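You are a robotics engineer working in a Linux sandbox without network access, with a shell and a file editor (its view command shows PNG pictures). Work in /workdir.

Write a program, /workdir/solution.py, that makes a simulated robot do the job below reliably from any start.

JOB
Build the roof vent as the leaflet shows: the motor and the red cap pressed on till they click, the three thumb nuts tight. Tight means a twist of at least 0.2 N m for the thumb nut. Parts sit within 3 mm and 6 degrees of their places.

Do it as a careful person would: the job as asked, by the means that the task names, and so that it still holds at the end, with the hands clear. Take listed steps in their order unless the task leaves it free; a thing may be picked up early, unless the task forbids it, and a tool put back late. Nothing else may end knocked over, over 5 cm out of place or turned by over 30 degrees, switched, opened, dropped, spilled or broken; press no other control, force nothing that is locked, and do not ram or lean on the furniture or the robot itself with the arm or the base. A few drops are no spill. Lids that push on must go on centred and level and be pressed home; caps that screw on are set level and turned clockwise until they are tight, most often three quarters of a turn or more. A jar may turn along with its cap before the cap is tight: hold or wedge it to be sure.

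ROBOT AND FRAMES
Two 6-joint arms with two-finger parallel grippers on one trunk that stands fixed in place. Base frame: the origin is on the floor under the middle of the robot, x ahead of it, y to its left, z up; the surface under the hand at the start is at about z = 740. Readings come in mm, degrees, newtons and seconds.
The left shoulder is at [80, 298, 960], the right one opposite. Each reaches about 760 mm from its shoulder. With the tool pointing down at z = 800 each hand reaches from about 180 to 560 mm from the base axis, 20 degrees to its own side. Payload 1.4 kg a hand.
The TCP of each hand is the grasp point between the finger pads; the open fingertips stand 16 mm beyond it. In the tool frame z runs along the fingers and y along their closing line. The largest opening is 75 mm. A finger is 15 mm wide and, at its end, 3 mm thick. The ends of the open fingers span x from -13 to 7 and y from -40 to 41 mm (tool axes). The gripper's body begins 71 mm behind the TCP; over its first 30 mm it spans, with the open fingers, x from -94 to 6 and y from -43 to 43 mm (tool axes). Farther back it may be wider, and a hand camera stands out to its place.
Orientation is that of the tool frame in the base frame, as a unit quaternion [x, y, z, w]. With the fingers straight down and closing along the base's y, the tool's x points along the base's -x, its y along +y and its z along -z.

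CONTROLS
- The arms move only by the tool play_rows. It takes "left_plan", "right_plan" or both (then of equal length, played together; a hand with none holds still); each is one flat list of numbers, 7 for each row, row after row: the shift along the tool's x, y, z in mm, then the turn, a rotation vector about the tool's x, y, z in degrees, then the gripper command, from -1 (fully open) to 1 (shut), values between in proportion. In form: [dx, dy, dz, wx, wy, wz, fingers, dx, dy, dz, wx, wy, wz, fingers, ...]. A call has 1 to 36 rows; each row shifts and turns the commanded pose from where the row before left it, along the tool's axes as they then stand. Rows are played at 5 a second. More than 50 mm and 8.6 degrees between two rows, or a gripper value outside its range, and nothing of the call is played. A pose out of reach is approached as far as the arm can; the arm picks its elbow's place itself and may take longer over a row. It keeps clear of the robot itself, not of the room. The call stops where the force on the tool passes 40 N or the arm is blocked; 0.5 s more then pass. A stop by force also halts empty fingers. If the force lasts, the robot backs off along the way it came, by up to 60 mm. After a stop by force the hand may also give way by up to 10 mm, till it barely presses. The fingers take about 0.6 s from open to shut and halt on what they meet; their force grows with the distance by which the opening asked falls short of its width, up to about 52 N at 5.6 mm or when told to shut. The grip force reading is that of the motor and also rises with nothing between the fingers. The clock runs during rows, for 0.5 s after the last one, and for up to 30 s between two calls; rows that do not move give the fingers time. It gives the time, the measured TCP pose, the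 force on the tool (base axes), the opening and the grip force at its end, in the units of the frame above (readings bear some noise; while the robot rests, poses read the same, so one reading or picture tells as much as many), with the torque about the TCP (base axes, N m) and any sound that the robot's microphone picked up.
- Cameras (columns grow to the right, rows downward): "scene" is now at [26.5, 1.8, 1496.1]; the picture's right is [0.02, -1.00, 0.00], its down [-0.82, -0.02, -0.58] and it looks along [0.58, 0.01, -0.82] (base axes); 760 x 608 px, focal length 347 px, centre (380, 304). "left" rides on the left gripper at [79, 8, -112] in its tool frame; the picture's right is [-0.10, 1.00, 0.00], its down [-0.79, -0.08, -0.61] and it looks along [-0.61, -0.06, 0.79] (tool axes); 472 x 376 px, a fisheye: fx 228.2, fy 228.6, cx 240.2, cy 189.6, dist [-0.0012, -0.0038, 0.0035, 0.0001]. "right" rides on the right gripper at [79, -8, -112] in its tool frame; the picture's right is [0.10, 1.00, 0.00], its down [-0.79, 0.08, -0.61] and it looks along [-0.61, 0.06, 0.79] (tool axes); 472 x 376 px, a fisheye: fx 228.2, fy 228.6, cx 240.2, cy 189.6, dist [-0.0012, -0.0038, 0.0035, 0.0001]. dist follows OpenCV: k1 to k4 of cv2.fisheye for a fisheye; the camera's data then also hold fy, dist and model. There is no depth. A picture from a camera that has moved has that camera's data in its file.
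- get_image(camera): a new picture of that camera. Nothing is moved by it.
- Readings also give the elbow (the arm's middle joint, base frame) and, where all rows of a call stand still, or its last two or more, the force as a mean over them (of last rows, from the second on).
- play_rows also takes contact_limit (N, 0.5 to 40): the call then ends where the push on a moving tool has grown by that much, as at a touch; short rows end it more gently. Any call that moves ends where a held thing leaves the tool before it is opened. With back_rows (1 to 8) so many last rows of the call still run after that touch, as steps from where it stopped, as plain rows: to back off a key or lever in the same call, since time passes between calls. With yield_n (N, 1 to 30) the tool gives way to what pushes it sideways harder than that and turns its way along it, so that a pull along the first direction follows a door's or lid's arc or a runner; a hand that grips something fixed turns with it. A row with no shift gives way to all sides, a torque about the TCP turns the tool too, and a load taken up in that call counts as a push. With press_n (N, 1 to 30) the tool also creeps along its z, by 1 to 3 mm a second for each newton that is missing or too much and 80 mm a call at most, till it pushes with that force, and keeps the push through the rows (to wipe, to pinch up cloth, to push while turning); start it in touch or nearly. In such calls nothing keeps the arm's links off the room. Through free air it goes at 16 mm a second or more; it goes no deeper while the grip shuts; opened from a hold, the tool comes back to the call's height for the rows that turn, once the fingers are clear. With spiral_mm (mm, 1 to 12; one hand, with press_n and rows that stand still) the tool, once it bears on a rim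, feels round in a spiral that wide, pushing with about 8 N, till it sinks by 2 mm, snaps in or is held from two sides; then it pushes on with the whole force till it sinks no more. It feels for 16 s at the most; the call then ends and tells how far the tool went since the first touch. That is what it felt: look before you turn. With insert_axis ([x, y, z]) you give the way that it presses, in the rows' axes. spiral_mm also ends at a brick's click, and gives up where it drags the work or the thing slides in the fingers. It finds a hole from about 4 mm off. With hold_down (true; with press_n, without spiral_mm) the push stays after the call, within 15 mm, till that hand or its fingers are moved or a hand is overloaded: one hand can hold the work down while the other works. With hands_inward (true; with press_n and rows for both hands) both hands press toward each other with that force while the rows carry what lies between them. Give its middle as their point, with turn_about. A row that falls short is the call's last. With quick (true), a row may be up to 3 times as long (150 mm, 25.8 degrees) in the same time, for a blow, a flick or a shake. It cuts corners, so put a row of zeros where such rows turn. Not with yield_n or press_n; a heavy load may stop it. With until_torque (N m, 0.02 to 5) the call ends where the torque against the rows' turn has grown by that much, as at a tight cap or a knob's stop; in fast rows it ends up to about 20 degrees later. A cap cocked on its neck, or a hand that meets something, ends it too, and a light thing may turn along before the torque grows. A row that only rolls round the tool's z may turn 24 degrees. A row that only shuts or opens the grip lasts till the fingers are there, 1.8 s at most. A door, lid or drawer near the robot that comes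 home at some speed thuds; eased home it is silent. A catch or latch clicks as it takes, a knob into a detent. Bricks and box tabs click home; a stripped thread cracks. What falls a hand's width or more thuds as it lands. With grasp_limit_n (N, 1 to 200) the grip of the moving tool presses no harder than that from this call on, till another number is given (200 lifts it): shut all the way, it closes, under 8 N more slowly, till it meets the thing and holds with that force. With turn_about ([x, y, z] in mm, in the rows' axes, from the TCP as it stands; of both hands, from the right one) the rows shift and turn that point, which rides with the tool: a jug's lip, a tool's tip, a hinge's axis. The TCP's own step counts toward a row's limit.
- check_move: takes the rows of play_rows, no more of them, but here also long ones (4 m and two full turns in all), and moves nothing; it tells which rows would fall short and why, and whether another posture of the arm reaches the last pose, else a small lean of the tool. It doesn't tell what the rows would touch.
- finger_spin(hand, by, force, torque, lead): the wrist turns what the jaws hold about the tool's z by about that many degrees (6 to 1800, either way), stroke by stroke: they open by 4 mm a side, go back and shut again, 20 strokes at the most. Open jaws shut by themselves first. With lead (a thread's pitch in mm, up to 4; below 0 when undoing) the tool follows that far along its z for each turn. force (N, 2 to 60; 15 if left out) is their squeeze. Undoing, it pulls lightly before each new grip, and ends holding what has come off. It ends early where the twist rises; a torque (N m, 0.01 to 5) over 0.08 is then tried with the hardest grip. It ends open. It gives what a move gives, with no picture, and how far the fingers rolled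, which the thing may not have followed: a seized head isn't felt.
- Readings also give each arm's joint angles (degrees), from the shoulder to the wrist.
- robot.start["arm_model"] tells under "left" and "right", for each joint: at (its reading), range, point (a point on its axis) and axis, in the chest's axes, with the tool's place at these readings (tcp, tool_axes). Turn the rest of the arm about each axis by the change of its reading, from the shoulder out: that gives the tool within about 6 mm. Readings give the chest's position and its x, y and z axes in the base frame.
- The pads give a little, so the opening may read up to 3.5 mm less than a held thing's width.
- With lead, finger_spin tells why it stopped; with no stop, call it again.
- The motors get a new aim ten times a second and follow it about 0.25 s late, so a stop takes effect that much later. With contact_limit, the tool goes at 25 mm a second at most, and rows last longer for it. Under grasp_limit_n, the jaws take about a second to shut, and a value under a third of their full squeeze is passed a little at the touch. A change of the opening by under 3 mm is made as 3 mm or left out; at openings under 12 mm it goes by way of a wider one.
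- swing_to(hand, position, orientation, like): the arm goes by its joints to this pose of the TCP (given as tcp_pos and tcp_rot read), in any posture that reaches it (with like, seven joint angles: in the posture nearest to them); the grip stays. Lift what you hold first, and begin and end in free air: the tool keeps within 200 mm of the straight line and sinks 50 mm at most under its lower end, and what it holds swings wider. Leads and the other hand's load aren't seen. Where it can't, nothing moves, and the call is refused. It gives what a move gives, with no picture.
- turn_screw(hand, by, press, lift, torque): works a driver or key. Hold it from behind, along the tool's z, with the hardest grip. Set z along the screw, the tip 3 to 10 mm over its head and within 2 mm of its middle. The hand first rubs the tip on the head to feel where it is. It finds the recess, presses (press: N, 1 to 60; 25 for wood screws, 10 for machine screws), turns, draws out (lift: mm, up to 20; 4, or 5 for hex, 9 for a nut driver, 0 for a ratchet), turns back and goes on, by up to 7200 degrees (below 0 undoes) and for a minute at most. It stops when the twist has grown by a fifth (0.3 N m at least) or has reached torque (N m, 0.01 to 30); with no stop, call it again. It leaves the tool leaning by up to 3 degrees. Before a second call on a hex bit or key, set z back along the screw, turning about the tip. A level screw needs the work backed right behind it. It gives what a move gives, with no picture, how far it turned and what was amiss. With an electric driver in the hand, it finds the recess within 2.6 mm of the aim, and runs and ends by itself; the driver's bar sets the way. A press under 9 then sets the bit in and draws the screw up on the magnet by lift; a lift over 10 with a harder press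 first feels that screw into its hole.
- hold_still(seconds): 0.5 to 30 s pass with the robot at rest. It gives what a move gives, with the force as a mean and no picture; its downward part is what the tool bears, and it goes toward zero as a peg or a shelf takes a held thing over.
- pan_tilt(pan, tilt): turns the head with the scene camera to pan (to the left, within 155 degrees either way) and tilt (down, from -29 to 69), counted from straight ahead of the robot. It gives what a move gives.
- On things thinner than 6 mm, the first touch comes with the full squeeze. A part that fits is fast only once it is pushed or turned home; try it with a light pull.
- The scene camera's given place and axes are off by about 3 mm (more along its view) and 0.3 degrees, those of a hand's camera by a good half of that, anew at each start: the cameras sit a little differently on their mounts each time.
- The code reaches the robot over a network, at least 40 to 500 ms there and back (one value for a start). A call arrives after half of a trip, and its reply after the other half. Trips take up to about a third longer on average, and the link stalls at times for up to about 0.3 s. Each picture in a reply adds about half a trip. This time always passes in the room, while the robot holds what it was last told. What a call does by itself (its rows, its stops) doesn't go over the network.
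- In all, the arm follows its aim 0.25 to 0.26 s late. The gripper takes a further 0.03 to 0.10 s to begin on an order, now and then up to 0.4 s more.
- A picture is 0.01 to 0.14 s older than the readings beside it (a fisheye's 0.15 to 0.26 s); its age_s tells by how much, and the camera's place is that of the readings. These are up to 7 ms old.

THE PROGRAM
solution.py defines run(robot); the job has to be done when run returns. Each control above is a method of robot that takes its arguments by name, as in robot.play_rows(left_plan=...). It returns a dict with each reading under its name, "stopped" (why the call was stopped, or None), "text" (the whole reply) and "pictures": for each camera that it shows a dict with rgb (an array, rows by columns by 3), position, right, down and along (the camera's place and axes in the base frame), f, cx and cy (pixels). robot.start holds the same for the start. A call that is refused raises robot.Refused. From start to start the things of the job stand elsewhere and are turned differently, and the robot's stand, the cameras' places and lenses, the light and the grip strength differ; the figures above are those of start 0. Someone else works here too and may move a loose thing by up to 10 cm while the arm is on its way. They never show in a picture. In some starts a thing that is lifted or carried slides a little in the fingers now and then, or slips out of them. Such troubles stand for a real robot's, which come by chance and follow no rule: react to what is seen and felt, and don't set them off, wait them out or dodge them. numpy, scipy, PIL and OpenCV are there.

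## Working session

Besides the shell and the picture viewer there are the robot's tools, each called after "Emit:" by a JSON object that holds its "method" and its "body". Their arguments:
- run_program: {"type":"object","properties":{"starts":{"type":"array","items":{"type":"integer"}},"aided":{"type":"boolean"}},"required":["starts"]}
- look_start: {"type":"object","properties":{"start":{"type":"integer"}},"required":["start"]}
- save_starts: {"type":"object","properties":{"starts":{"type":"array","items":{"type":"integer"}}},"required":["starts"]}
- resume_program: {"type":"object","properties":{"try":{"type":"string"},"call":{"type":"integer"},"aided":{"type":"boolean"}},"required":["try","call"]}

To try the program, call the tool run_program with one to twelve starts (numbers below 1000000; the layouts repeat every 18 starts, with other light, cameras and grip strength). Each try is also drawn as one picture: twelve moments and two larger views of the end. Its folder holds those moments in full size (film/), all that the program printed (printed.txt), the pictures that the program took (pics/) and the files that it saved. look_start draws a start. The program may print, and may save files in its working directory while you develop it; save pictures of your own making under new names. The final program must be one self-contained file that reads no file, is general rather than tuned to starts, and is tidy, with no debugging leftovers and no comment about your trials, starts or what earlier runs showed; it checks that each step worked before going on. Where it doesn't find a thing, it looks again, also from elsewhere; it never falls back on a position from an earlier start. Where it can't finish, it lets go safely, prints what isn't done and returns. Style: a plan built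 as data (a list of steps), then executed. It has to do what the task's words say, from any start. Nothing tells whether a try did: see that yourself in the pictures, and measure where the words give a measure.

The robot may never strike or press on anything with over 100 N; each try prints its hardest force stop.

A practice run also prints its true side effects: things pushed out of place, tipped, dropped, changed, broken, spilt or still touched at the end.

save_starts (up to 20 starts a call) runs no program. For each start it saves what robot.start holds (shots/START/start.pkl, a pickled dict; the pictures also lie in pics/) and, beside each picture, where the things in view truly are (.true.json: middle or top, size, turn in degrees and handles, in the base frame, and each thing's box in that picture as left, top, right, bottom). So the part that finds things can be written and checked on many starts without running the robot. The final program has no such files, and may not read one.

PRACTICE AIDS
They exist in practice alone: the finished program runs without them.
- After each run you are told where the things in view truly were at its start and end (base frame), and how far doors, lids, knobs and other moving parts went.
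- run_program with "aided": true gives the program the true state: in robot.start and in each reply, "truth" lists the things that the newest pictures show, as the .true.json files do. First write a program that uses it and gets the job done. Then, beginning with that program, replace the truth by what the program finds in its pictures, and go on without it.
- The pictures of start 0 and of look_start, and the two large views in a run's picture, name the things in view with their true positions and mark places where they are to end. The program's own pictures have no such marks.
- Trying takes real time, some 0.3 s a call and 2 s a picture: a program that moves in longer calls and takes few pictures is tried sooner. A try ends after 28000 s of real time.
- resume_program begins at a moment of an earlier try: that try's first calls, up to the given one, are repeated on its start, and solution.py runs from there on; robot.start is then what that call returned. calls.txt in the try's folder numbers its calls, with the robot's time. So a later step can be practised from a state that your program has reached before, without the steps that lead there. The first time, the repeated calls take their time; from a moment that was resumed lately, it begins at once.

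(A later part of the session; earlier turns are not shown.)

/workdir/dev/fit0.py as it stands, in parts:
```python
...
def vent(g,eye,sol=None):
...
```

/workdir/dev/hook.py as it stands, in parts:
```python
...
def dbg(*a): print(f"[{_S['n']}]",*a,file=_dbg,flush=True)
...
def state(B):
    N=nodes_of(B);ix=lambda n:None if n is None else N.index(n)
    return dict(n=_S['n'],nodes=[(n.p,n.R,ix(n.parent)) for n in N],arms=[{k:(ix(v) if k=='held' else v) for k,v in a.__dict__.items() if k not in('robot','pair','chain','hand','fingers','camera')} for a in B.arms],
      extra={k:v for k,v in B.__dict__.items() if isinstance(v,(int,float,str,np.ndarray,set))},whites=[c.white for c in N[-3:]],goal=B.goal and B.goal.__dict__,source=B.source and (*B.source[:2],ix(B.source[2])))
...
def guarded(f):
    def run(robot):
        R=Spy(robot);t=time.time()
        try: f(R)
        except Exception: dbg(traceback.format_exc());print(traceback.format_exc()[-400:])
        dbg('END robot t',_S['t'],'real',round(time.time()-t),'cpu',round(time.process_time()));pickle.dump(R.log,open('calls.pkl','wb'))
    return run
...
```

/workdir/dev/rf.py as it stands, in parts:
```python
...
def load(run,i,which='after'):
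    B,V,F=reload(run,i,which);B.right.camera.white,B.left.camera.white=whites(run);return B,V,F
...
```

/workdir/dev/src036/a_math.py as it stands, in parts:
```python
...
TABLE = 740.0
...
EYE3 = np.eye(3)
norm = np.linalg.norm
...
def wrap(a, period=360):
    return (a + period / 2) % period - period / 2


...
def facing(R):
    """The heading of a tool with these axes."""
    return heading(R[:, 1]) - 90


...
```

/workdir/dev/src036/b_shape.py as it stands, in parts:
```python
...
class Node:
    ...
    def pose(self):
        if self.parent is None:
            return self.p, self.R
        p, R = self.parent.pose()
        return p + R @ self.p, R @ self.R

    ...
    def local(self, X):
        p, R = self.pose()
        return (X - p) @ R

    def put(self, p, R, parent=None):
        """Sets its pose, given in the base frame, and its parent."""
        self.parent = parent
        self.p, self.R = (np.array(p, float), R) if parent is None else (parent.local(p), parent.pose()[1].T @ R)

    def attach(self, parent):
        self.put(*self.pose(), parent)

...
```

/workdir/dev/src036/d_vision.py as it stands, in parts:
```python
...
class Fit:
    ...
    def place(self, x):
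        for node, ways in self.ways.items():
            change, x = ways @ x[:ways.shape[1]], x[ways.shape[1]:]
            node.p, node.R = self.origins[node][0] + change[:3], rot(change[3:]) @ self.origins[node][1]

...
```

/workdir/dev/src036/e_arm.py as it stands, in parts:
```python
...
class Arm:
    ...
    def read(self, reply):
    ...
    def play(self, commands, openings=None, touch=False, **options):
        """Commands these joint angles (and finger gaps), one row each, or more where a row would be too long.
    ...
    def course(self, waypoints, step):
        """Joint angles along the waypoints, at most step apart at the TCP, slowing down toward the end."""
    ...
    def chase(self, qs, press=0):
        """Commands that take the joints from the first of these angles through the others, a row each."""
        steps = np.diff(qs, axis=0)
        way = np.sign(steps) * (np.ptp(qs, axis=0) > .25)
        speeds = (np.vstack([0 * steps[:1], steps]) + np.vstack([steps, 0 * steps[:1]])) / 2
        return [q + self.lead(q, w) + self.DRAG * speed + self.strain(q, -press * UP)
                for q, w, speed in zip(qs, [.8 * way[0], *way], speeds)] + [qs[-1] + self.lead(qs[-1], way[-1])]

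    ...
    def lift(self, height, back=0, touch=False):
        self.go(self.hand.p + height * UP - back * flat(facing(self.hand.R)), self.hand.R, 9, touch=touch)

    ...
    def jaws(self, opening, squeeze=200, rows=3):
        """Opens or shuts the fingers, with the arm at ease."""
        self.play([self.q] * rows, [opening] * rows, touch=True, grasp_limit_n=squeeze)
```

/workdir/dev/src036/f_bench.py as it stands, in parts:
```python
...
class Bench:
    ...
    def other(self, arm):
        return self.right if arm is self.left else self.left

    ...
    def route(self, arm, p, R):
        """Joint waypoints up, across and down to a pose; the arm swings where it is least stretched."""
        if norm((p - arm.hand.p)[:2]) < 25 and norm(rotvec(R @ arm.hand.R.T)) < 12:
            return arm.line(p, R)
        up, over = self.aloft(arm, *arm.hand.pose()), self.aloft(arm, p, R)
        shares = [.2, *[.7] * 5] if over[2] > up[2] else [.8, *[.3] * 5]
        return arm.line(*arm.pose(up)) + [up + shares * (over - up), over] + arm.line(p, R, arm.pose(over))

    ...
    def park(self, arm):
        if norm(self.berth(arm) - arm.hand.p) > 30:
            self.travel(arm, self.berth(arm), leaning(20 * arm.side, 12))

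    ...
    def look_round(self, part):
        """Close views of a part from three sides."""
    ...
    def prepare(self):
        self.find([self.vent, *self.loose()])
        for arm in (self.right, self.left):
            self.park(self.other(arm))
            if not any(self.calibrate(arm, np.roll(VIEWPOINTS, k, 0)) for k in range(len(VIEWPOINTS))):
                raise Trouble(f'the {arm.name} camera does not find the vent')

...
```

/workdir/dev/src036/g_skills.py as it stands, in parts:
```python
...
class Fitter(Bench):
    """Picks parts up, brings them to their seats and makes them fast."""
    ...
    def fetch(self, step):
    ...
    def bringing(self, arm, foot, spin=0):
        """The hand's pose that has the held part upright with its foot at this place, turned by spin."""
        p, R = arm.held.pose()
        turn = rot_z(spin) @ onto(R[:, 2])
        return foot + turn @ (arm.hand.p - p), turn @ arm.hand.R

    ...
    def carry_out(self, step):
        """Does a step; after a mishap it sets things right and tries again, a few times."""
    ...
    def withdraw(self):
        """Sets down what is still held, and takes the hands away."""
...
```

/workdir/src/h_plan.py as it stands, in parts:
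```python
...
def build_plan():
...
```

```bash
cd /workdir && ls runs/036_start200 | head -50; ls runs/036_start200/pics | tail -30; ls runs/036_start200/film; cat dev/hook.py
```

```text
calls.pkl
calls.txt
debug.txt
film
film.png
m001.jpg
m001.pkl
m002.jpg
m002.pkl
m003.jpg
m003.pkl
m004.jpg
m004.pkl
m005.jpg
m005.pkl
m006.jpg
m006.pkl
m007.jpg
m007.pkl
m008.jpg
m008.pkl
m009.jpg
m009.pkl
m010.jpg
m010.pkl
m011.jpg
m011.pkl
m012.jpg
m012.pkl
m013.jpg
m013.pkl
m014.jpg
m014.pkl
m015.jpg
m015.pkl
m016.jpg
m016.pkl
m017.jpg
m017.pkl
pics
printed.txt
snap_motor.pkl
snap_rec107.pkl
snap_rec117.pkl
snap_rec128.pkl
snap_rec62.pkl
snap_rec76.pkl
snap_rec86.pkl
snap_rec96.pkl
snap_wheel.pkl
124_scene.json
124_scene.png
126_left.json
126_left.png
131_right.json
131_right.png
134_scene.json
134_scene.png
136_scene.json
136_scene.png
138_left.json
138_left.png
142_right.json
142_right.png
145_scene.json
145_scene.png
147_scene.json
147_scene.png
149_left.json
149_left.png
154_right.json
154_right.png
157_scene.json
157_scene.png
159_scene.json
159_scene.png
161_left.json
161_left.png
164_right.json
164_right.png
00_0s.png
01_27s.png
02_58s.png
03_82s.png
04_112s.png
05_145s.png
06_174s.png
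07_205s.png
08_235s.png
09_270s.png
10_317s.png
11_353s.png
import pickle,time,os,traceback
np.set_printoptions(precision=2,suppress=True,linewidth=170)
_dbg=open('debug.txt','w');_S={'n':0,'m':0,'t':0,'B':None}
def dbg(*a): print(f"[{_S['n']}]",*a,file=_dbg,flush=True)
class Spy:
    def __init__(s,r): s.r=r;s.start=r.start;s.Refused=r.Refused;s.log=[];changes(r.start.get('truth') or [])
    def __getattr__(s,name):
        def f(**k):
            try: r=getattr(s.r,name)(**k)
            except s.Refused as e: dbg('REFUSED',name,e);raise
            _S['n']+=1;_S['last']=r if 'left_tcp_pos' in r else _S.get('last');changes(r.get('truth') or []);_S['truth']=r.get('truth') or _S.get('truth');_S['t']=r.get('t',_S['t']);s.last=r
            s.log.append((_S['n'],name,k,{a:b for a,b in r.items() if a not in('pictures','text')}))
            ex=[l for l in r['text'].split('\n') if 'reach' in l or not l.startswith(('t:','left','right','chest','head','stops so'))] if name!='get_image' else []
            if (r['stopped'] or ex) and 'torque grew' not in str(r['stopped']): dbg('!!',name,r['stopped'],[e for e in ex if e!=r['stopped']])
            return r
        return f
def nodes_of(B): return B.scene()+[a.camera for a in B.arms]+[B.head]
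def state(B):
    N=nodes_of(B);ix=lambda n:None if n is None else N.index(n)
    return dict(n=_S['n'],nodes=[(n.p,n.R,ix(n.parent)) for n in N],arms=[{k:(ix(v) if k=='held' else v) for k,v in a.__dict__.items() if k not in('robot','pair','chain','hand','fingers','camera')} for a in B.arms],
      extra={k:v for k,v in B.__dict__.items() if isinstance(v,(int,float,str,np.ndarray,set))},whites=[c.white for c in N[-3:]],goal=B.goal and B.goal.__dict__,source=B.source and (*B.source[:2],ix(B.source[2])))
def setstate(B,S):
    N=nodes_of(B)
    for n,(p,R,k) in zip(N,S['nodes']): n.p,n.R,n.parent=p,R,None if k is None else N[k]
    for a,d in zip(B.arms,S['arms']):
        a.__dict__.update(d);a.held=None if d['held'] is None else N[d['held']]
    for c,w in zip(N[-3:],S.get('whites',())): c.white=w
    B.__dict__.update(S['extra']);B.goal=S.get('goal') and Grip(**S['goal']);so=S.get('source');B.source=so and ((*so[:2],None if so[2] is None else N[so[2]]) if np.ndim(so[1])==2 else (so[0],EYE3,None))
def snap(B,name,**more):
    pickle.dump({**state(B),'more':more},open(f'snap_{name}.pkl','wb'));dbg('SNAP',name,'t',_S['t'])
def restore(cls,robot,run,name):
    S=pickle.load(open(f'/workdir/runs/{run}/snap_{name}.pkl','rb'))
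    real=robot.start;robot.start=pickle.load(open('/workdir/shots/0/start.pkl','rb'));B=cls(robot);robot.start=real
    setstate(B,S);_S['n']=S['n'];_S['B']=B;return B,S['more']
def nm(B,n): return next((k for k,v in B.parts.items() if v is n),n.kind.name if n.kind else '?')
def wrap_(cls,name):
    def d(f):
        o=getattr(cls,name);setattr(cls,name,lambda s,*a,**k:f(o,s,*a,**k))
    return d
@wrap_(Bench,'measure')
def _(o,B,views,free,*a,**k):
    b4=[(x.hand.p.copy(),x.hand.R) for x in B.arms];f4={n:(n.p.copy(),n.R) for n in (free or {})};st=state(B)
    f=o(B,views,free,*a,**k);_S['m']+=1
    dbg(f"M{_S['m']}",*[f"{x.name[0]}{(x.hand.p-p).round(1)}{rotvec(x.hand.R@R.T).round(1)}" for x,(p,R) in zip(B.arms,b4) if any(v.node is x.camera for v in views)],
        *[f"{nm(B,n)}{(n.p-p).round(1)}{rotvec(n.R@R.T).round(1)} {f.share.get(n,0):.2f}/{f.count.get(n,0)}" for n,(p,R) in f4.items()],f'vent {f.share[B.vent]:.2f}/{f.count[B.vent]}',f'g{len(a[0])}' if a else '')
    cv2.imwrite(f"m{_S['m']:03d}.jpg",np.hstack([overlay(v,B.things(),B.scene())[200:,110:830] for v in views])[...,::-1],[1,88])
    N=nodes_of(B);pickle.dump(dict(before=st,after=state(B),views=[(N.index(v.node),v.image.clip(0,255).astype(np.uint8),v.f,v.centre,v.dist) for v in views],free={N.index(n):s for n,s in (free or {}).items()}),open(f"m{_S['m']:03d}.pkl",'wb'))
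    return f
def F(A): return np.round(_S['last'].get(A.name+'_contact_force',[0])).astype(int)
@wrap_(Arm,'move')
def _(o,A,w,*a,**k):
    q0=A.q;r=o(A,w,*a,**k);dbg('  move',A.name[0],'to',A.pose(w[-1])[0].round(0),'err',(A.hand.p-A.pose(w[-1])[0]).round(1),'eq',(A.q-w[-1]).round(1),'F',F(A),'gap',A.gap);return r
@wrap_(Arm,'pulse')
def _(o,A,c,*a,**k):
    q0=A.q;r=o(A,c,*a,**k);dbg('  pulse',c.round(2),(A.q-q0).round(2));return r
@wrap_(Arm,'trim')
def _(o,A,p,R,at=None,*a,**k):
    l=A.hand.local(A.hand.p if at is None else at);n=_S['n'];r=o(A,p,R,at,*a,**k)
    if _S['n']>n: dbg('  trim',r,_S['n']-n,(A.hand.world(l)-p-R@l).round(1),rotvec(A.hand.R@R.T).round(1))
    return r
@wrap_(Arm,'jaws')
def _(o,A,*a,**k):
    r=o(A,*a,**k);dbg('jaws',a,'gap',A.gap,'grip',_S['last'][A.name+'_grip_force'],'F',F(A));return r
@wrap_(Arm,'play')
def _(o,A,*a,**k):
    r=o(A,*a,**k)
    if 'until_torque' in k: L=_S['last'];dbg('STROKE',r and r[:20],'gap',A.gap,'grip',L[A.name+'_grip_force'],'T',L[A.name+'_torque'][2],'F',F(A),'z',round(A.hand.p[2]-740,1),'nut',round(_S['B'].parts[_S['step'].part].p[2],1),tru(_S['B'],_S['step']),'t',_S['t'])
    return r
for nme in ('dip','wiggle','push'):
    @wrap_(Arm,nme)
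    def _(o,A,*a,nme=nme,**k):
        r=o(A,*a,**k);show(_S['B'],A,nme+str(np.round(a,1)));return r
for nme in ('align','lower','slide','thread','present'):
    @wrap_(Fitter,nme)
    def _(o,B,A,*a,nme=nme,**k):
        r=o(B,A,*a,**k);show(B,A,nme);return r
@wrap_(Fitter,'sight')
def _(o,B,A,**k):
    m=A.held;g=m.p.copy(),m.R;r=o(B,A,**k)
    if norm(m.p-g[0])>3.5: dbg('SLID',(m.p-g[0]).round(1),rotvec(m.R@g[1].T).round(1))
    show(B,A,'sight');return r
@wrap_(Fitter,'inspect')
def _(o,B,st):
    r=o(B,st);dbg('INSPECT',st.part,r,np.round(B.offset(st),1),'seat',st.seat,tru(B,st));return r
for nme in ('choose_grips','choose_stroke'):
    @wrap_(Fitter,nme)
    def _(o,B,A,*a,nme=nme,**k):
        r=o(B,A,*a,**k);dbg(nme[7:],A.name[0],round(r[0]),[(round(g.az),g.lean,g.side) for g in r[1:] if g]);return r
@wrap_(Bench,'find_holes')
def _(o,B,v,m):
    y=heading(m.pose()[1][:,0]);r=o(B,v,m);dbg('  holes',r,round(wrap(heading(m.pose()[1][:,0])-y),1));return r
@wrap_(Bench,'locate')
def _(o,B,v,t,c):
    _S['B']=B;s=o(B,v,t,c);dbg('SURVEY',f'{nm(B,t)} {t.p.round()} {round(heading(t.R[:,0]))} {s:.2f}');return s
@wrap_(Fitter,'carry_out')
def _(o,B,st):
    _S['B']=B;_S['step']=st;dbg('STEP',st.part);snap(B,st.part.replace(' ',''));return o(B,st)
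@wrap_(Fitter,'recover')
def _(o,B,st,*a):
    dbg('RECOVER',st.part,repr(a[0]),[f.name for f in traceback.extract_tb(a[0].__traceback__) if f.name not in('_','<lambda>')]);snap(B,f"rec{_S['n']}",trouble=(type(a[0]).__name__,str(a[0])),step=st.part);return o(B,st,*a)
def guarded(f):
    def run(robot):
        R=Spy(robot);t=time.time()
        try: f(R)
        except Exception: dbg(traceback.format_exc());print(traceback.format_exc()[-400:])
        dbg('END robot t',_S['t'],'real',round(time.time()-t),'cpu',round(time.process_time()));pickle.dump(R.log,open('calls.pkl','wb'))
    return run
def tru(B,st):
    name=st.part.split()[0];c=B.parts[st.part].pose()[0]
    T=sorted([t for t in _S.get('truth') or [] if name in t['name']],key=lambda t:norm(t['centre'][:2]-c[:2]))
    return 'TRUE '+' '.join(f"{np.array(t['centre'])-[0,0,740]} y{t['yaw']:.0f} t{t['tilt']} f{t['foot_top_z'][0]-740:.0f}" for t in T[:1])
def show(B,A,t):
    m=A.held
    if m is not None: dbg(t,'foot',(B.vent.local(m.pose()[0])-_S['step'].axis).round(1),'ax',m.pose()[1][:2,2],'F',F(A),'gap',A.gap,tru(B,_S['step']) if t=='sight' else '')
_seen={}
def changes(T):
    for name in {t['name'] for t in T}:
        for t in [t for t in T if t['name']==name]:
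            old=_seen.setdefault(name,[]);c=np.array(t['centre'])
            if not any(norm(c-o)<4 for o in old):
                old.append(c);B=_S['B']
                if B and not any(a.held is not None and norm(a.hand.p-c)<90 for a in B.arms) and not (abs(c[:2]-B.vent.p[:2]).max()<95): dbg('SEEN',name,c,'yaw',t['yaw'],'tilt',t['tilt'])
@wrap_(Bench,'glimpse')
def _(o,B,v,t,c):
    s=o(B,v,t,c);dbg('GLIMPSE',f'{nm(B,t)} {t.p.round()} {s:.2f}');return s
@wrap_(Bench,'examine')
def _(o,B,part,views):
    st=state(B);t0=time.process_time();r=o(B,part,views);c=part.world(part.kind.height/2*UP);name=nm(B,part).split()[0]
    T=sorted([t for t in _S.get('truth') or [] if name in t['name']],key=lambda t:norm(t['centre']-c))[:1]
    dbg('EXAMINE',name,r,'v',len(views),'at',c.round(),'tilt',round(tilt_of(part.R)),*[f"err {(c-t['centre']).round(1)} true tilt {t['tilt']}" for t in T],f'{time.process_time()-t0:.0f}s')
    pickle.dump(dict(state=st,name=nm(B,part),truth=T,views=[(v.node.p,v.node.R,v.node.white,v.image.clip(0,255).astype(np.uint8),v.f,v.centre,v.dist) for v in views]),open(f"x{_S['n']:04d}.pkl",'wb'));return r
@wrap_(Fitter,'choose_turnover')
def _(o,B,a,p):
    r=o(B,a,p)
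    if r[0]>-50: dbg('turnover',f'{a.name[0]}[{r[0]:.0f} az{facing(r[2]):.0f} {-tip_toward(-r[2][:,2],facing(r[2])):.0f}>{r[3]:.0f}]')
    return r
for nme in ('carry_out','prepare'):
    @wrap_(Fitter,nme)
    def _(o,B,*a):
        try: return o(B,*a)
        except Exception: dbg('TRACE',traceback.format_exc()[-900:]);raise
```

View /workdir/runs/036_start200/film.png

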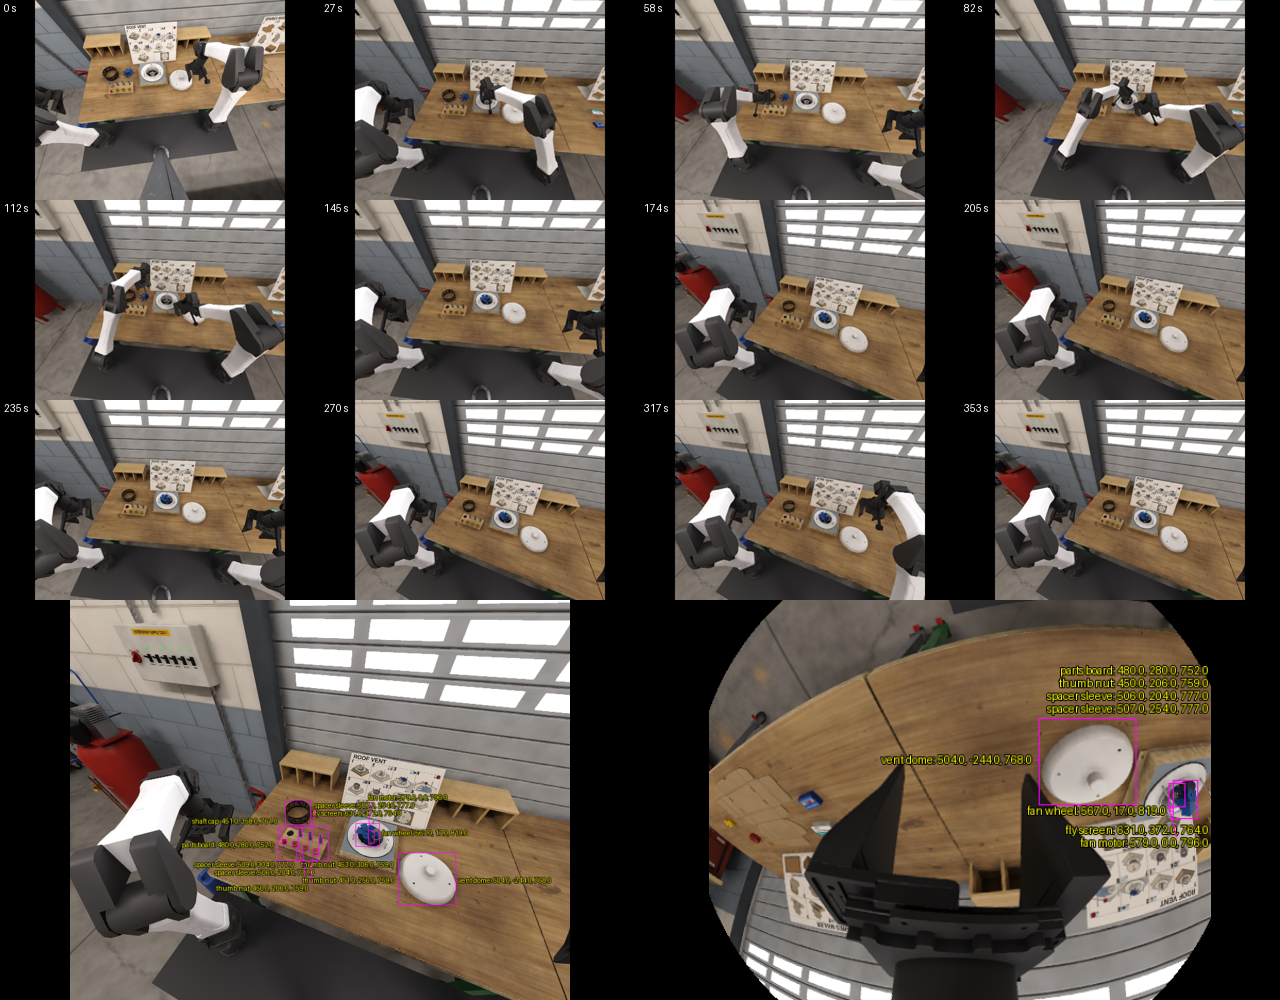

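```bash
cd /workdir && ls runs/036_start200/pics | head -40 | tr '\n' ' '; python3 -c "
import pickle,numpy as np
L=pickle.load(open('runs/036_start200/calls.pkl','rb'))
for n,name,k,r in L:
    if 60<=n<=72:
        print(n,name,r.get('left_tcp_pos'),[ (t['name'],t['centre'],t['tilt'],t['yaw']) for t in r.get('truth') or [] if 'wheel' in t['name']])
"
```

```text
000_left.json 000_left.png 000_right.json 000_right.png 000_scene.json 000_scene.png 005_scene.json 005_scene.png 008_right.json 008_right.png 010_right.json 010_right.png 013_right.json 013_right.png 017_left.json 017_left.png 020_left.json 020_left.png 022_left.json 022_left.png 025_left.json 025_left.png 028_left.json 028_left.png 030_left.json 030_left.png 039_left.json 039_left.png 040_right.json 040_right.png 047_left.json 047_left.png 048_right.json 048_right.png 049_left.json 049_left.png 050_right.json 050_right.png 054_left.json 054_left.png 60 play_rows [638.9, 219.5, 773.8] [('fan wheel', [639.0, 223.0, 752.0], 0, -88.0)]
61 play_rows [637.4, 219.9, 796.5] [('fan wheel', [638.0, 223.0, 774.0], 1, -88.0)]
62 play_rows [575.3, -0.8, 889.3] [('fan wheel', [567.0, 17.0, 819.0], 61, -119.0)]
63 swing_to [575.5, -0.4, 889.3] [('fan wheel', [567.0, 17.0, 819.0], 61, -119.0)]
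64 play_rows [575.8, -0.1, 888.9] [('fan wheel', [567.0, 17.0, 819.0], 61, -119.0)]
65 play_rows [240.5, 461.0, 1000.7] [('fan wheel', [567.0, 17.0, 819.0], 61, -119.0)]
66 play_rows [240.4, 461.1, 1000.8] [('fan wheel', [567.0, 17.0, 819.0], 61, -119.0)]
67 pan_tilt [240.4, 461.2, 1000.8] [('fan wheel', [567.0, 17.0, 819.0], 61, -119.0)]
68 get_image None [('fan wheel', [567.0, 17.0, 819.0], 61, -119.0)]
69 pan_tilt [240.4, 461.2, 1000.8] [('fan wheel', [567.0, 17.0, 819.0], 61, -119.0)]
70 get_image None [('fan wheel', [567.0, 17.0, 819.0], 61, -119.0)]
71 play_rows [521.4, 244.8, 1001.7] [('fan wheel', [567.0, 17.0, 819.0], 61, -119.0)]
72 get_image None [('fan wheel', [567.0, 17.0, 819.0], 61, -119.0)]
```

```bash
cd /workdir && cat > /tmp/sl.py <<'E'
import pickle,numpy as np,glob
for d in sorted(glob.glob('runs/0[23]*_start*')):
    try: L=pickle.load(open(d+'/calls.pkl','rb'))
    except Exception: continue
    for i,(n,name,k,r) in enumerate(L):
        if 'left the tool' in str(r.get('stopped')):
            h='left' if 'left_plan' in k else 'right'
            prev=[x for x in L[:i] if h+'_tcp_pos' in x[3]][-1][3]
            print(d[5:],n,r['stopped'][:28],len(k[h+'_plan'])//7,'from',np.round(prev[h+'_tcp_pos']),'to',np.round(r[h+'_tcp_pos']),'gap',prev[h+'_finger_gap'])
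E
python3 /tmp/sl.py; grep -c SLID runs/03[156]_*/debug.txt | awk -F: '{s+=$2} END {print s, NR}'
```

```text
021_start0 404 stopped in row 23 (left hand 23 from [539.  62. 874.] to [540.  57. 878.] gap 26.0
021_start0 414 stopped in row 23 (left hand 23 from [538.  63. 873.] to [539.  56. 876.] gap 26.0
021_start0 437 stopped in row 16 (left hand 23 from [540.  63. 873.] to [544.  56. 878.] gap 25.6
021_start0 442 stopped in row 17 (left hand 23 from [538.  62. 874.] to [544.  57. 879.] gap 25.6
021_start0 447 stopped in row 21 (left hand 23 from [538.  62. 875.] to [540.  59. 879.] gap 25.6
028_start124 441 stopped in row 13 (left hand 14 from [650.  -6. 880.] to [653.  -3. 888.] gap 38.4
028_start124 689 stopped in row 4 (left hand) 18 from [538. -77. 887.] to [547. -77. 887.] gap 38.6
028_start125 482 stopped in row 10 (left hand 14 from [652.  -1. 884.] to [655.  -3. 892.] gap 38.8
028_start126 540 stopped in row 8 (left hand) 12 from [652.  -5. 880.] to [649. -11. 882.] gap 38.4
028_start126 866 stopped in row 12 (left hand 18 from [538. -70. 876.] to [543. -72. 878.] gap 38.6
028_start126 895 stopped in row 10 (right han 19 from [535. -64. 876.] to [541. -57. 887.] gap 38.6
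028_start128 701 stopped in row 17 (left hand 19 from [534. -76. 880.] to [539. -73. 886.] gap 38.2
028_start129 563 stopped in row 11 (left hand 11 from [656.   1. 873.] to [663.  -4. 876.] gap 38.6
028_start129 576 stopped in row 11 (left hand 11 from [655.  -1. 875.] to [662.  -3. 876.] gap 38.9
028_start129 581 stopped in row 11 (left hand 11 from [655.  -1. 873.] to [662.  -3. 876.] gap 38.3
028_start130 665 stopped in row 14 (left hand 18 from [534. -74. 882.] to [537. -76. 889.] gap 38.4
028_start131 553 stopped in row 12 (left hand 12 from [651.   2. 874.] to [645.  17. 877.] gap 38.9
028_start131 562 stopped in row 7 (left hand) 12 from [654.   0. 875.] to [659.  -2. 886.] gap 38.8
028_start132 1087 stopped in row 12 (right han 12 from [656.  -1. 872.] to [662.   2. 878.] gap 38.5
028_start132 1400 stopped in row 11 (right han 18 from [541. -67. 870.] to [546. -64. 875.] gap 38.8
028_start133 404 stopped in row 5 (left hand) 13 from [653.  -3. 876.] to [661.  -1. 883.] gap 38.4
028_start133 494 stopped in row 8 (left hand) 13 from [655.  -0. 876.] to [655.   2. 884.] gap 38.4
028_start133 503 stopped in row 9 (left hand) 13 from [653.   0. 876.] to [659.  -0. 881.] gap 38.8
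028_start133 510 stopped in row 8 (left hand) 13 from [654.  -1. 876.] to [655.  -1. 883.] gap 38.4
028_start133 553 stopped in row 7 (left hand) 13 from [654.  -3. 876.] to [659.  -1. 883.] gap 38.4
028_start133 604 stopped in row 10 (left hand 13 from [655.  -1. 875.] to [658.  -1. 883.] gap 38.4
028_start133 759 stopped in row 9 (left hand) 19 from [539.  64. 872.] to [544.  65. 881.] gap 38.4
028_start133 834 stopped in row 9 (left hand) 19 from [540.  65. 872.] to [545.  65. 880.] gap 38.4
028_start133 1025 stopped in row 19 (left hand 19 from [541. -70. 879.] to [543. -72. 884.] gap 38.0
028_start135 482 stopped in row 11 (left hand 15 from [647. -11. 890.] to [647.  -6. 898.] gap 38.9
029_start137 421 stopped in row 9 (left hand) 14 from [643. -12. 890.] to [643.  -8. 903.] gap 38.5
029_start140 257 stopped in row 7 (left hand) 7 from [460. 213. 769.] to [457. 213. 791.] gap 25.7
029_start150 514 stopped in row 5 (right hand 12 from [655.  -3. 880.] to [660.  -1. 881.] gap 38.3
031_start144 527 stopped in row 12 (left hand 12 from [650.  -3. 877.] to [655.   0. 882.] gap 38.6
031_start147 173 stopped in row 8 (left hand) 20 from [496. 211. 816.] to [501. 162. 922.] gap 13.0
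031_start148 187 stopped in row 8 (left hand) 18 from [442. 238. 824.] to [461. 149. 937.] gap 12.9
031_start157 426 stopped in row 13 (left hand 18 from [650.  93. 880.] to [652.  97. 885.] gap 38.6
031_start160 588 stopped in row 12 (left hand 19 from [536.  60. 876.] to [541.  63. 886.] gap 38.9
031_start168 547 stopped in row 7 (left hand) 16 from [481. 237. 774.] to [487. 192. 911.] gap 25.7
033_start170 66 stopped in row 7 (left hand) 9 from [482. 356. 805.] to [501. 281. 918.] gap 17.2
035_start192 538 stopped in row 10 (left hand 19 from [534.  60. 877.] to [542.  63. 884.] gap 38.0
035_start193 399 stopped in row 9 (left hand) 9 from [354. 258. 776.] to [356. 257. 802.] gap 25.6
035_start195 493 stopped in row 7 (left hand) 12 from [651.  -2. 877.] to [652.  -4. 883.] gap 38.5
035_start197 251 stopped in row 7 (right hand 20 from [ 522. -304.  825.] to [ 533. -223.  958.] gap 33.1
035_start197 300 stopped in row 7 (left hand) 20 from [452. 195. 805.] to [477. 151. 946.] gap 25.8
035_start197 503 stopped in row 13 (left hand 13 from [651.  -3. 883.] to [662.   3. 893.] gap 38.0
036_start198 759 stopped in row 14 (left hand 18 from [535. -72. 877.] to [535. -67. 881.] gap 38.4
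036_start200 62 stopped in row 21 (left hand 21 from [637. 220. 796.] to [575.  -1. 889.] gap 27.3
036_start203 473 stopped in row 6 (left hand) 12 from [653.  -1. 877.] to [656.  -8. 886.] gap 38.8
21 36
```

```bash
cd /workdir && cat dev/drop2.py; cat dev/mk.sh dev/full.py dev/probe3.py; for d in runs/033_* runs/034_*; do echo "== $d"; grep -E "DROP|FELL|LANDED" $d/debug.txt | cut -c1-140; done | head -120
```

```text
def run(robot):
    B=Fitter(robot);B.prepare();P={s.part:s for s in build_plan()};rng=np.random.default_rng(int(abs(robot.start['left_tcp_pos'][0])*10))
    names=[f'sleeve {rng.integers(3)}',f'nut {rng.integers(3)}','cap','motor'];rng.shuffle(names)
    for name in names[:3]:
        st=_S['step']=P[name];B.tried=[];part=B.parts[name];dbg('STEP',name)
        try: A=B.fetch(st)
        except Trouble as e:
            dbg('FAIL',e);continue
        p,R=B.bringing(A,B.place(st,max(st.mouth+18,72)),wrap(B.goal.az-facing(A.hand.R)));route=B.route(A,p,R);B.park(B.other(A))
        C=A.chase(A.course(route,40));k=int(rng.integers(5,9));A.held=None
        A.play(C[:k+1],[0]*(k-1)+[part.kind.width+8]*2,touch=True);A.play([A.q]*8,touch=True);A.read(robot.hold_still(seconds=.5))
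        part.attach(None);B.brought=False;mishap=Lost('slipped')
        for attempt in range(3):
            try:
                B.recover(st,mishap,attempt%2==1);A=B.holder() or B.fetch(st);A.picture();dbg('FETCHED',name,'gap',A.gap,'err',(part.pose()[0]+part.kind.height/2*UP).round(1),tru(B,st));B.put_back(A);break
            except (Trouble,robot.Refused) as e: mishap=e
        else: dbg('GAVEUP',mishap)
    B.withdraw()
run=guarded(run)
#!/bin/bash
cd /workdir; cat src/*.py dev/draw.py dev/hook.py $1 > solution.py; python -c "exec(open('/workdir/solution.py').read())" && rm -f debug.txt
run=guarded(run)
def run(robot):
    B,_=restore(Fitter,robot,'031_start149','nut0');st=build_plan()[8];_S['step']=st
    def pull(A,tag,*forces):
        for f in forces:
            z=A.hand.p.copy();q=A.q
            strain=A.strain(q,f*UP)+A.lead(q,-np.eye(6)[1])
            A.play([q+k*strain for k in (.3,.6,1,1,1)],touch=True)
            d=A.hand.p-z;fo=F(A);robot.get_image(camera=A.name)
            dbg('PULL',tag,f,'rise',d.round(1),'F',fo,'strain',strain.round(1),tru(B,st))
            if d[2]>5: return True
    A=B.fetch(st);B.present(A,st)
    B.align(A,B.place(st,st.mouth+3)-3*A.drift()+4.5*flat(facing(A.hand.R)));A.dip(B.height(st)-st.mouth+3);A.push(3);B.sight(A,touching=True)
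    pull(A,'off',3,6)
    B.enter(A,st)
    if pull(A,'unturned',3,6): B.enter(A,st)
    B.thread(A,st);pull(A,'turned',3,6,9)
    B.sight(A,touching=True)
run=guarded(run)
== runs/033_start170
[37] DROP motor row 5 from [551. 298. 882.] to ([602.0, 344.0, 756.0], -82.0, 110) board [-86.  81.  16.]
[55] DROP sleeve 0 row 4 from [524. 180. 889.] to ([564.0, 165.0, 746.0], -144.0, 90) board [98. 71.  6.]
[76] DROP cap row 8 from [510. 280. 890.] to ([500.0, 322.0, 761.0], -175.0, 129) board [-48. -17.  21.]
[97] DROP nut 1 row 8 from [492. 111. 886.] to ([415.0, 56.0, 748.0], 49.0, 180) board [228. -61.   8.]
[117] DROP screen row 3 from [697. 354. 857.] to ([705.0, 353.0, 764.0], -78.0, 0) board [-109.  181.   24.]
== runs/033_start171
[37] DROP nut 1 row 6 from [432. 197. 891.] to ([296.0, 227.0, 747.0], 135.0, 0) board [  27. -152.    7.]
[56] DROP motor row 5 from [468. 318. 887.] to ([501.0, 376.0, 757.0], -78.0, 111) board [-84.  75.  17.]
[76] DROP sleeve 2 row 4 from [460. 307. 887.] to ([444.0, 311.0, 777.0], -75.0, 0) board [-30.   8.  37.]
[96] DROP cap row 8 from [450. 243. 902.] to ([409.0, 328.0, 761.0], -85.0, 0) board [-52. -26.  21.]
[117] DROP wheel row 8 from [589.  33. 886.] to ([570.0, 300.0, 752.0], -156.0, 180) board [  3. 128.  12.]
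== runs/033_start172
[38] DROP cap row 6 from [471. 296. 890.] to ([452.0, 362.0, 761.0], -111.0, 0) board [-79. -26.  21.]
[61] DROP nut 1 row 3 from [399. 268. 839.] to ([403.0, 267.0, 761.0], -111.0, 13) board [ 27. -39.  21.]
[83] DROP sleeve 0 row 8 from [511.  84. 907.] to ([481.0, 157.0, 765.0], -114.0, 0) board [102.  75.  25.]
[103] DROP motor row 8 from [520. 180. 891.] to ([573.0, 250.0, 756.0], -111.0, 90) board [-19. 127.  16.]
[123] DROP screen row 5 from [745. 337. 902.] to ([756.0, 366.0, 764.0], -101.0, 0) board [-194.  255.   24.]
== runs/033_start173
[39] DROP sleeve 2 row 8 from [464. 110. 895.] to ([478.0, 183.0, 765.0], -122.0, 0) board [54. 78. 25.]
[59] DROP nut 0 row 3 from [361. 203. 834.] to ([362.0, 198.0, 763.0], -109.0, 39) board [ 82. -37.  23.]
[80] DROP cap row 7 from [450. 275. 896.] to ([431.0, 341.0, 761.0], -111.0, 0) board [-77. -25.  21.]
[100] DROP motor row 7 from [500. 201. 893.] to ([487.0, 281.0, 794.0], -117.0, 0) board [-41.  51.  54.]
[120] DROP wheel row 3 from [633. 205. 862.] to ([643.0, 198.0, 752.0], -87.0, 0) board [-19. 226.  12.]
== runs/033_start174
[37] DROP nut 0 row 4 from [381. 189. 833.] to ([376.0, 183.0, 762.0], -84.0, 34) board [ 72. -46.  22.]
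[56] DROP motor row 4 from [415. 340. 887.] to ([398.0, 338.0, 794.0], -79.0, 0) board [-75.   8.  54.]
[76] DROP sleeve 1 row 7 from [471. 129. 892.] to ([485.0, 200.0, 753.0], 157.0, 104) board [77. 68. 13.]
[98] DROP cap row 8 from [421. 243. 903.] to ([383.0, 302.0, 761.0], -85.0, 0) board [-42. -15.  21.]
[119] DROP wheel row 6 from [553. 161. 887.] to ([552.0, 223.0, 752.0], -107.0, 0) board [ 66. 136.  12.]
== runs/033_start175
[37] DROP motor row 6 from [487. 259. 884.] to ([421.0, 321.0, 768.0], -104.0, 89) board [-51. -16.  28.]
[59] DROP sleeve 2 row 4 from [449. 253. 888.] to ([399.0, 276.0, 758.0], -100.0, 90) board [-2. -8. 18.]
[80] DROP nut 0 row 5 from [331. 224. 886.] to ([324.0, 218.0, 763.0], -118.0, 40) board [ 89. -40.  23.]
[102] DROP dome row 7 from [531. -76. 884.] to ([533.0, -165.0, 768.0], -66.0, 0) board [281. 352.  28.]
== runs/033_start176
[37] DROP sleeve 1 row 6 from [515. 157. 884.] to ([558.0, 145.0, 746.0], -90.0, 90) board [131.  74.   6.]
[56] DROP motor row 4 from [533. 347. 889.] to ([515.0, 350.0, 794.0], -98.0, 0) board [-67.   5.  54.]
[77] DROP nut 1 row 8 from [489. 114. 886.] to ([470.0, 144.0, 748.0], 89.0, 180) board [143. -14.   8.]
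[97] DROP cap row 3 from [478. 364. 871.] to ([475.0, 360.0, 761.0], -98.0, 0) board [-72. -37.  21.]
[118] DROP wheel row 7 from [621. 115. 884.] to ([655.0, 211.0, 752.0], -107.0, 0) board [ 51. 161.  12.]
== runs/033_start177
[37] DROP nut 0 row 5 from [460. 179. 897.] to ([440.0, 196.0, 762.0], -80.0, 34) board [ 63. -40.  22.]
[57] DROP sleeve 2 row 7 from [499. 165. 890.] to ([533.0, 248.0, 754.0], 47.0, 107) board [38. 65. 14.]
[76] DROP motor row 4 from [460. 345. 886.] to ([446.0, 352.0, 794.0], -75.0, 0) board [-85.   8.  54.]
[96] DROP cap row 5 from [409. 332. 886.] to ([408.0, 339.0, 761.0], -74.0, 0) board [-83. -34.  21.]
[117] DROP screen row 8 from [655. 191. 884.] to ([668.0, 288.0, 771.0], -87.0, 6) board [ 31. 205.  31.]
== runs/033_start178
[37] DROP motor row 5 from [526. 201. 887.] to ([516.0, 263.0, 786.0], -122.0, 0) board [-78.  19.  46.]
[56] DROP sleeve 1 row 7 from [519.  79. 888.] to ([504.0, 154.0, 746.0], -7.0, 90) board [21. 65.  6.]
[76] DROP cap row 7 from [496. 161. 897.] to ([486.0, 254.0, 761.0], -126.0, 0) board [-55.  -4.  21.]
[97] DROP nut 0 row 6 from [413. 145. 900.] to ([392.0, 161.0, 759.0], -122.0, 0) board [ 73. -35.  19.]
[117] DROP screen row 5 from [737. 342. 890.] to ([744.0, 393.0, 764.0], -100.0, 0) board [-306.  148.   24.]
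== runs/033_start179
[37] DROP motor row 6 from [506. 269. 889.] to ([478.0, 354.0, 786.0], -76.0, 0) board [-82.  22.  46.]
[56] DROP sleeve 2 row 5 from [505. 240. 883.] to ([492.0, 305.0, 777.0], -76.0, 0) board [-31.  24.  37.]
[76] DROP cap row 3 from [419. 335. 823.] to ([419.0, 340.0, 761.0], -75.0, 0) board [-82. -40.  21.]
[96] DROP nut 0 row 5 from [481. 163. 895.] to ([454.0, 196.0, 763.0], -82.0, 39) board [ 67. -40.  23.]
[118] DROP dome row 5 from [ 533. -260.  884.] to ([494.0, -304.0, 768.0], -88.0, 0) board [ 562. -121.   28.]
== runs/034_start180
== runs/034_start181
== runs/034_start182
== runs/034_start183
== runs/034_start184
== runs/034_start185
```

```bash
cd /workdir; grep -h "^\[.*END" runs/036_*/debug.txt; grep -h "SNAP" runs/036_start198/debug.txt; ls -l --time-style=full-iso runs/036_*/calls.pkl | awk '{print $7,$9}' | cut -c1-8,19-; cat dev/xa.py dev/draw.py; python3 -c "
import pickle
L=pickle.load(open('runs/036_start200/calls.pkl','rb'))
print([t for t in L[63][3]['truth'] if 'wheel' in t['name']])"; sed -n 70,82p runs/036_start200/calls.txt | cut -c1-100
```

```text
[778] END robot t 1746.4 real 3162 cpu 239
[722] END robot t 1902.4 real 3286 cpu 239
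[140] END robot t 353.3 real 672 cpu 108
[845] END robot t 1887.0 real 3333 cpu 247
[692] END robot t 1881.6 real 3289 cpu 250
[739] END robot t 1666.7 real 3021 cpu 232
[844] END robot t 1791.8 real 3309 cpu 237
[759] END robot t 1720.4 real 3137 cpu 231
[663] END robot t 1785.7 real 3083 cpu 231
[700] END robot t 1786.0 real 3135 cpu 231
[695] END robot t 1673.7 real 2983 cpu 229
[706] END robot t 1643.5 real 3145 cpu 235
[17] SNAP motor t 49.1
[45] SNAP wheel t 105.4
[75] SNAP cap t 160.6
[118] SNAP screen t 234.5
[150] SNAP sleeve0 t 290.2
[186] SNAP sleeve1 t 349.8
[219] SNAP sleeve2 t 408.3
[250] SNAP dome t 472.0
[280] SNAP nut0 t 531.6
[498] SNAP nut1 t 988.9
[622] SNAP nut2 t 1344.0
09:36:03 runs/036_start198/calls.pkl
09:37:28 runs/036_start199/calls.pkl
08:54:34 runs/036_start200/calls.pkl
09:38:56 runs/036_start201/calls.pkl
09:37:31 runs/036_start202/calls.pkl
09:34:23 runs/036_start203/calls.pkl
09:38:27 runs/036_start204/calls.pkl
09:34:57 runs/036_start205/calls.pkl
09:35:30 runs/036_start206/calls.pkl
09:36:21 runs/036_start207/calls.pkl
09:33:50 runs/036_start208/calls.pkl
09:35:06 runs/036_start209/calls.pkl
exec(open('/workdir/dev/rf.py').read())
def loadx(f):
    D=pickle.load(open(f,'rb'));B=Fitter(Stub);setstate(B,D['state']);V=[]
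    for p,R,w,im,ff,c,d in D['views']:
        v=View(dict(rgb=im,f=1,cx=0,cy=0),Camera(None,p,R));v.f,v.centre,v.dist=ff,c,d;v.node.white=w;V.append(v)
    return B,B.parts[D['name']],V,D['truth']
if __name__=='__main__' and sys.argv[1:2]==['show']:
    ims=[]
    for a in sys.argv[2:]:
        s,n=a.split(':');B,part,V,T=loadx(glob.glob(f'/workdir/runs/*_start{s}/x{int(n):04d}.pkl')[-1]);r=B.examine(part,V)
        f=Fit(V,[part],B.things(),{part:(.01,.01,.01,0,0,0)},(1.5,));h=hitmap(f,B,part,260,48);print(a,r,part.p.round(),round(tilt_of(part.R)),round(f.share[part],2),f.count[part])
        ims+=h+[np.zeros((260,260,3),np.uint8)]*(3-len(h))
    save('a',tile(ims,6))
def overlay(view,bodies,scene,k=2):
    im=cv2.resize(np.clip(view.image,0,255).astype(np.uint8),None,fx=k,fy=k,interpolation=cv2.INTER_CUBIC)
    for b in bodies:
        sm=view.samples(b,scene,4)
        for u in view.pixels(b.world(b.shape.points(sm)[0])): cv2.circle(im,tuple(np.round(((u+.5)*k-.5)*16).astype(int)),12,(0,255,0),-1,cv2.LINE_AA,4)
    return np.ascontiguousarray(im[::-1,::-1]) if view.dist is not None else im
[{'name': 'fan wheel', 'centre': [567.0, 17.0, 819.0], 'size': [98.0, 100.0, 24.0], 'yaw': -119.0, 'tilt': 61, 'foot_top_z': [756.0, 882.0]}]
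70 150.3 s get_image
71 156.9 s play_rows
72 156.9 s get_image
73 163.8 s play_rows
74 167.6 s play_rows
75 167.7 s get_image
76 174.5 s play_rows
77 175.7 s pan_tilt
78 175.8 s get_image
79 180.0 s pan_tilt
80 180.1 s get_image
81 186.9 s play_rows
82 187.0 s get_image
```

```bash
cd /workdir && cat > dev/drop3.py <<'E'
def run(robot):
    B=Fitter(robot);B.prepare();P={s.part:s for s in build_plan()};rng=np.random.default_rng(int(abs(robot.start['left_tcp_pos'][0])*10))
    import re
    v=int(re.findall(r'start(\d+)',os.getcwd())[-1])%6 if re.findall(r'start(\d+)',os.getcwd()) else int(rng.integers(6))
    seq=[['motor','-wheel','-sleeve 1'],['motor','-wheel','-cap'],['motor','wheel','-cap','-screen'],['screen','-sleeve 0','-sleeve 1','-dome'],['-motor','-screen','-sleeve 2'],['sleeve 0','sleeve 1','sleeve 2','dome','-nut 0','-nut 1','-nut 2']][v]
    dbg('VARIANT',v,os.getcwd())
    for name in seq:
        st=_S['step']=P[name.strip('-')];part=B.parts[st.part]
        if name[0]!='-':
            B.carry_out(st);continue
        B.tried=[];dbg('STEP',name)
        try: A=B.fetch(st)
        except Trouble as e:
            dbg('FAIL',e);continue
        p,R=B.bringing(A,B.place(st,max(st.mouth+18,72)),wrap(B.goal.az-facing(A.hand.R)));route=B.route(A,p,R);B.park(B.other(A))
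        Q=A.course(route,40);C=A.chase(Q);d=[norm((A.pose(q)[0]-p)[:2]) for q in Q];lim=rng.uniform(0,70);k=next(i for i,x in enumerate(d) if x<lim or i==len(d)-1)+1;A.held=None
        C=C+[C[-1]]*3
        A.play(C[:k+2],[0]*k+[part.kind.width+8]*2,touch=True);A.play([A.q]*8,touch=True);A.read(robot.hold_still(seconds=1.5))
        part.attach(None);fell=part.p.copy();A.jaws(75);A.lift(30)
        part.put(np.r_[B.vent.p[:2],TABLE+(125 if part.kind.tumbles else 160)]-part.kind.middle,EYE3)
        views=B.look_round(part);part.put(fell,EYE3)
        T=[t for t in _S['truth'] if st.part.split()[0] in t['name']];T.sort(key=lambda t:norm(np.array(t['centre'])[:2]-fell[:2]));T=T[:1]
        dbg('DROP',name,'from',B.vent.local(fell).round(),'to',[(B.vent.local(np.array(t['centre'])).round(),t['yaw'],t['tilt']) for t in T],len(views))
        pickle.dump(dict(state=state(B),name=st.part,truth=T,views=[(v.node.p,v.node.R,v.node.white,v.image.clip(0,255).astype(np.uint8),v.f,v.centre,v.dist) for v in views]),open(f"y{_S['n']:04d}.pkl",'wb'))
        part.put([0,900,0],EYE3)
    B.withdraw()
run=guarded(run)
E
bash dev/mk.sh dev/drop3.py
```

```text
(no output)
```

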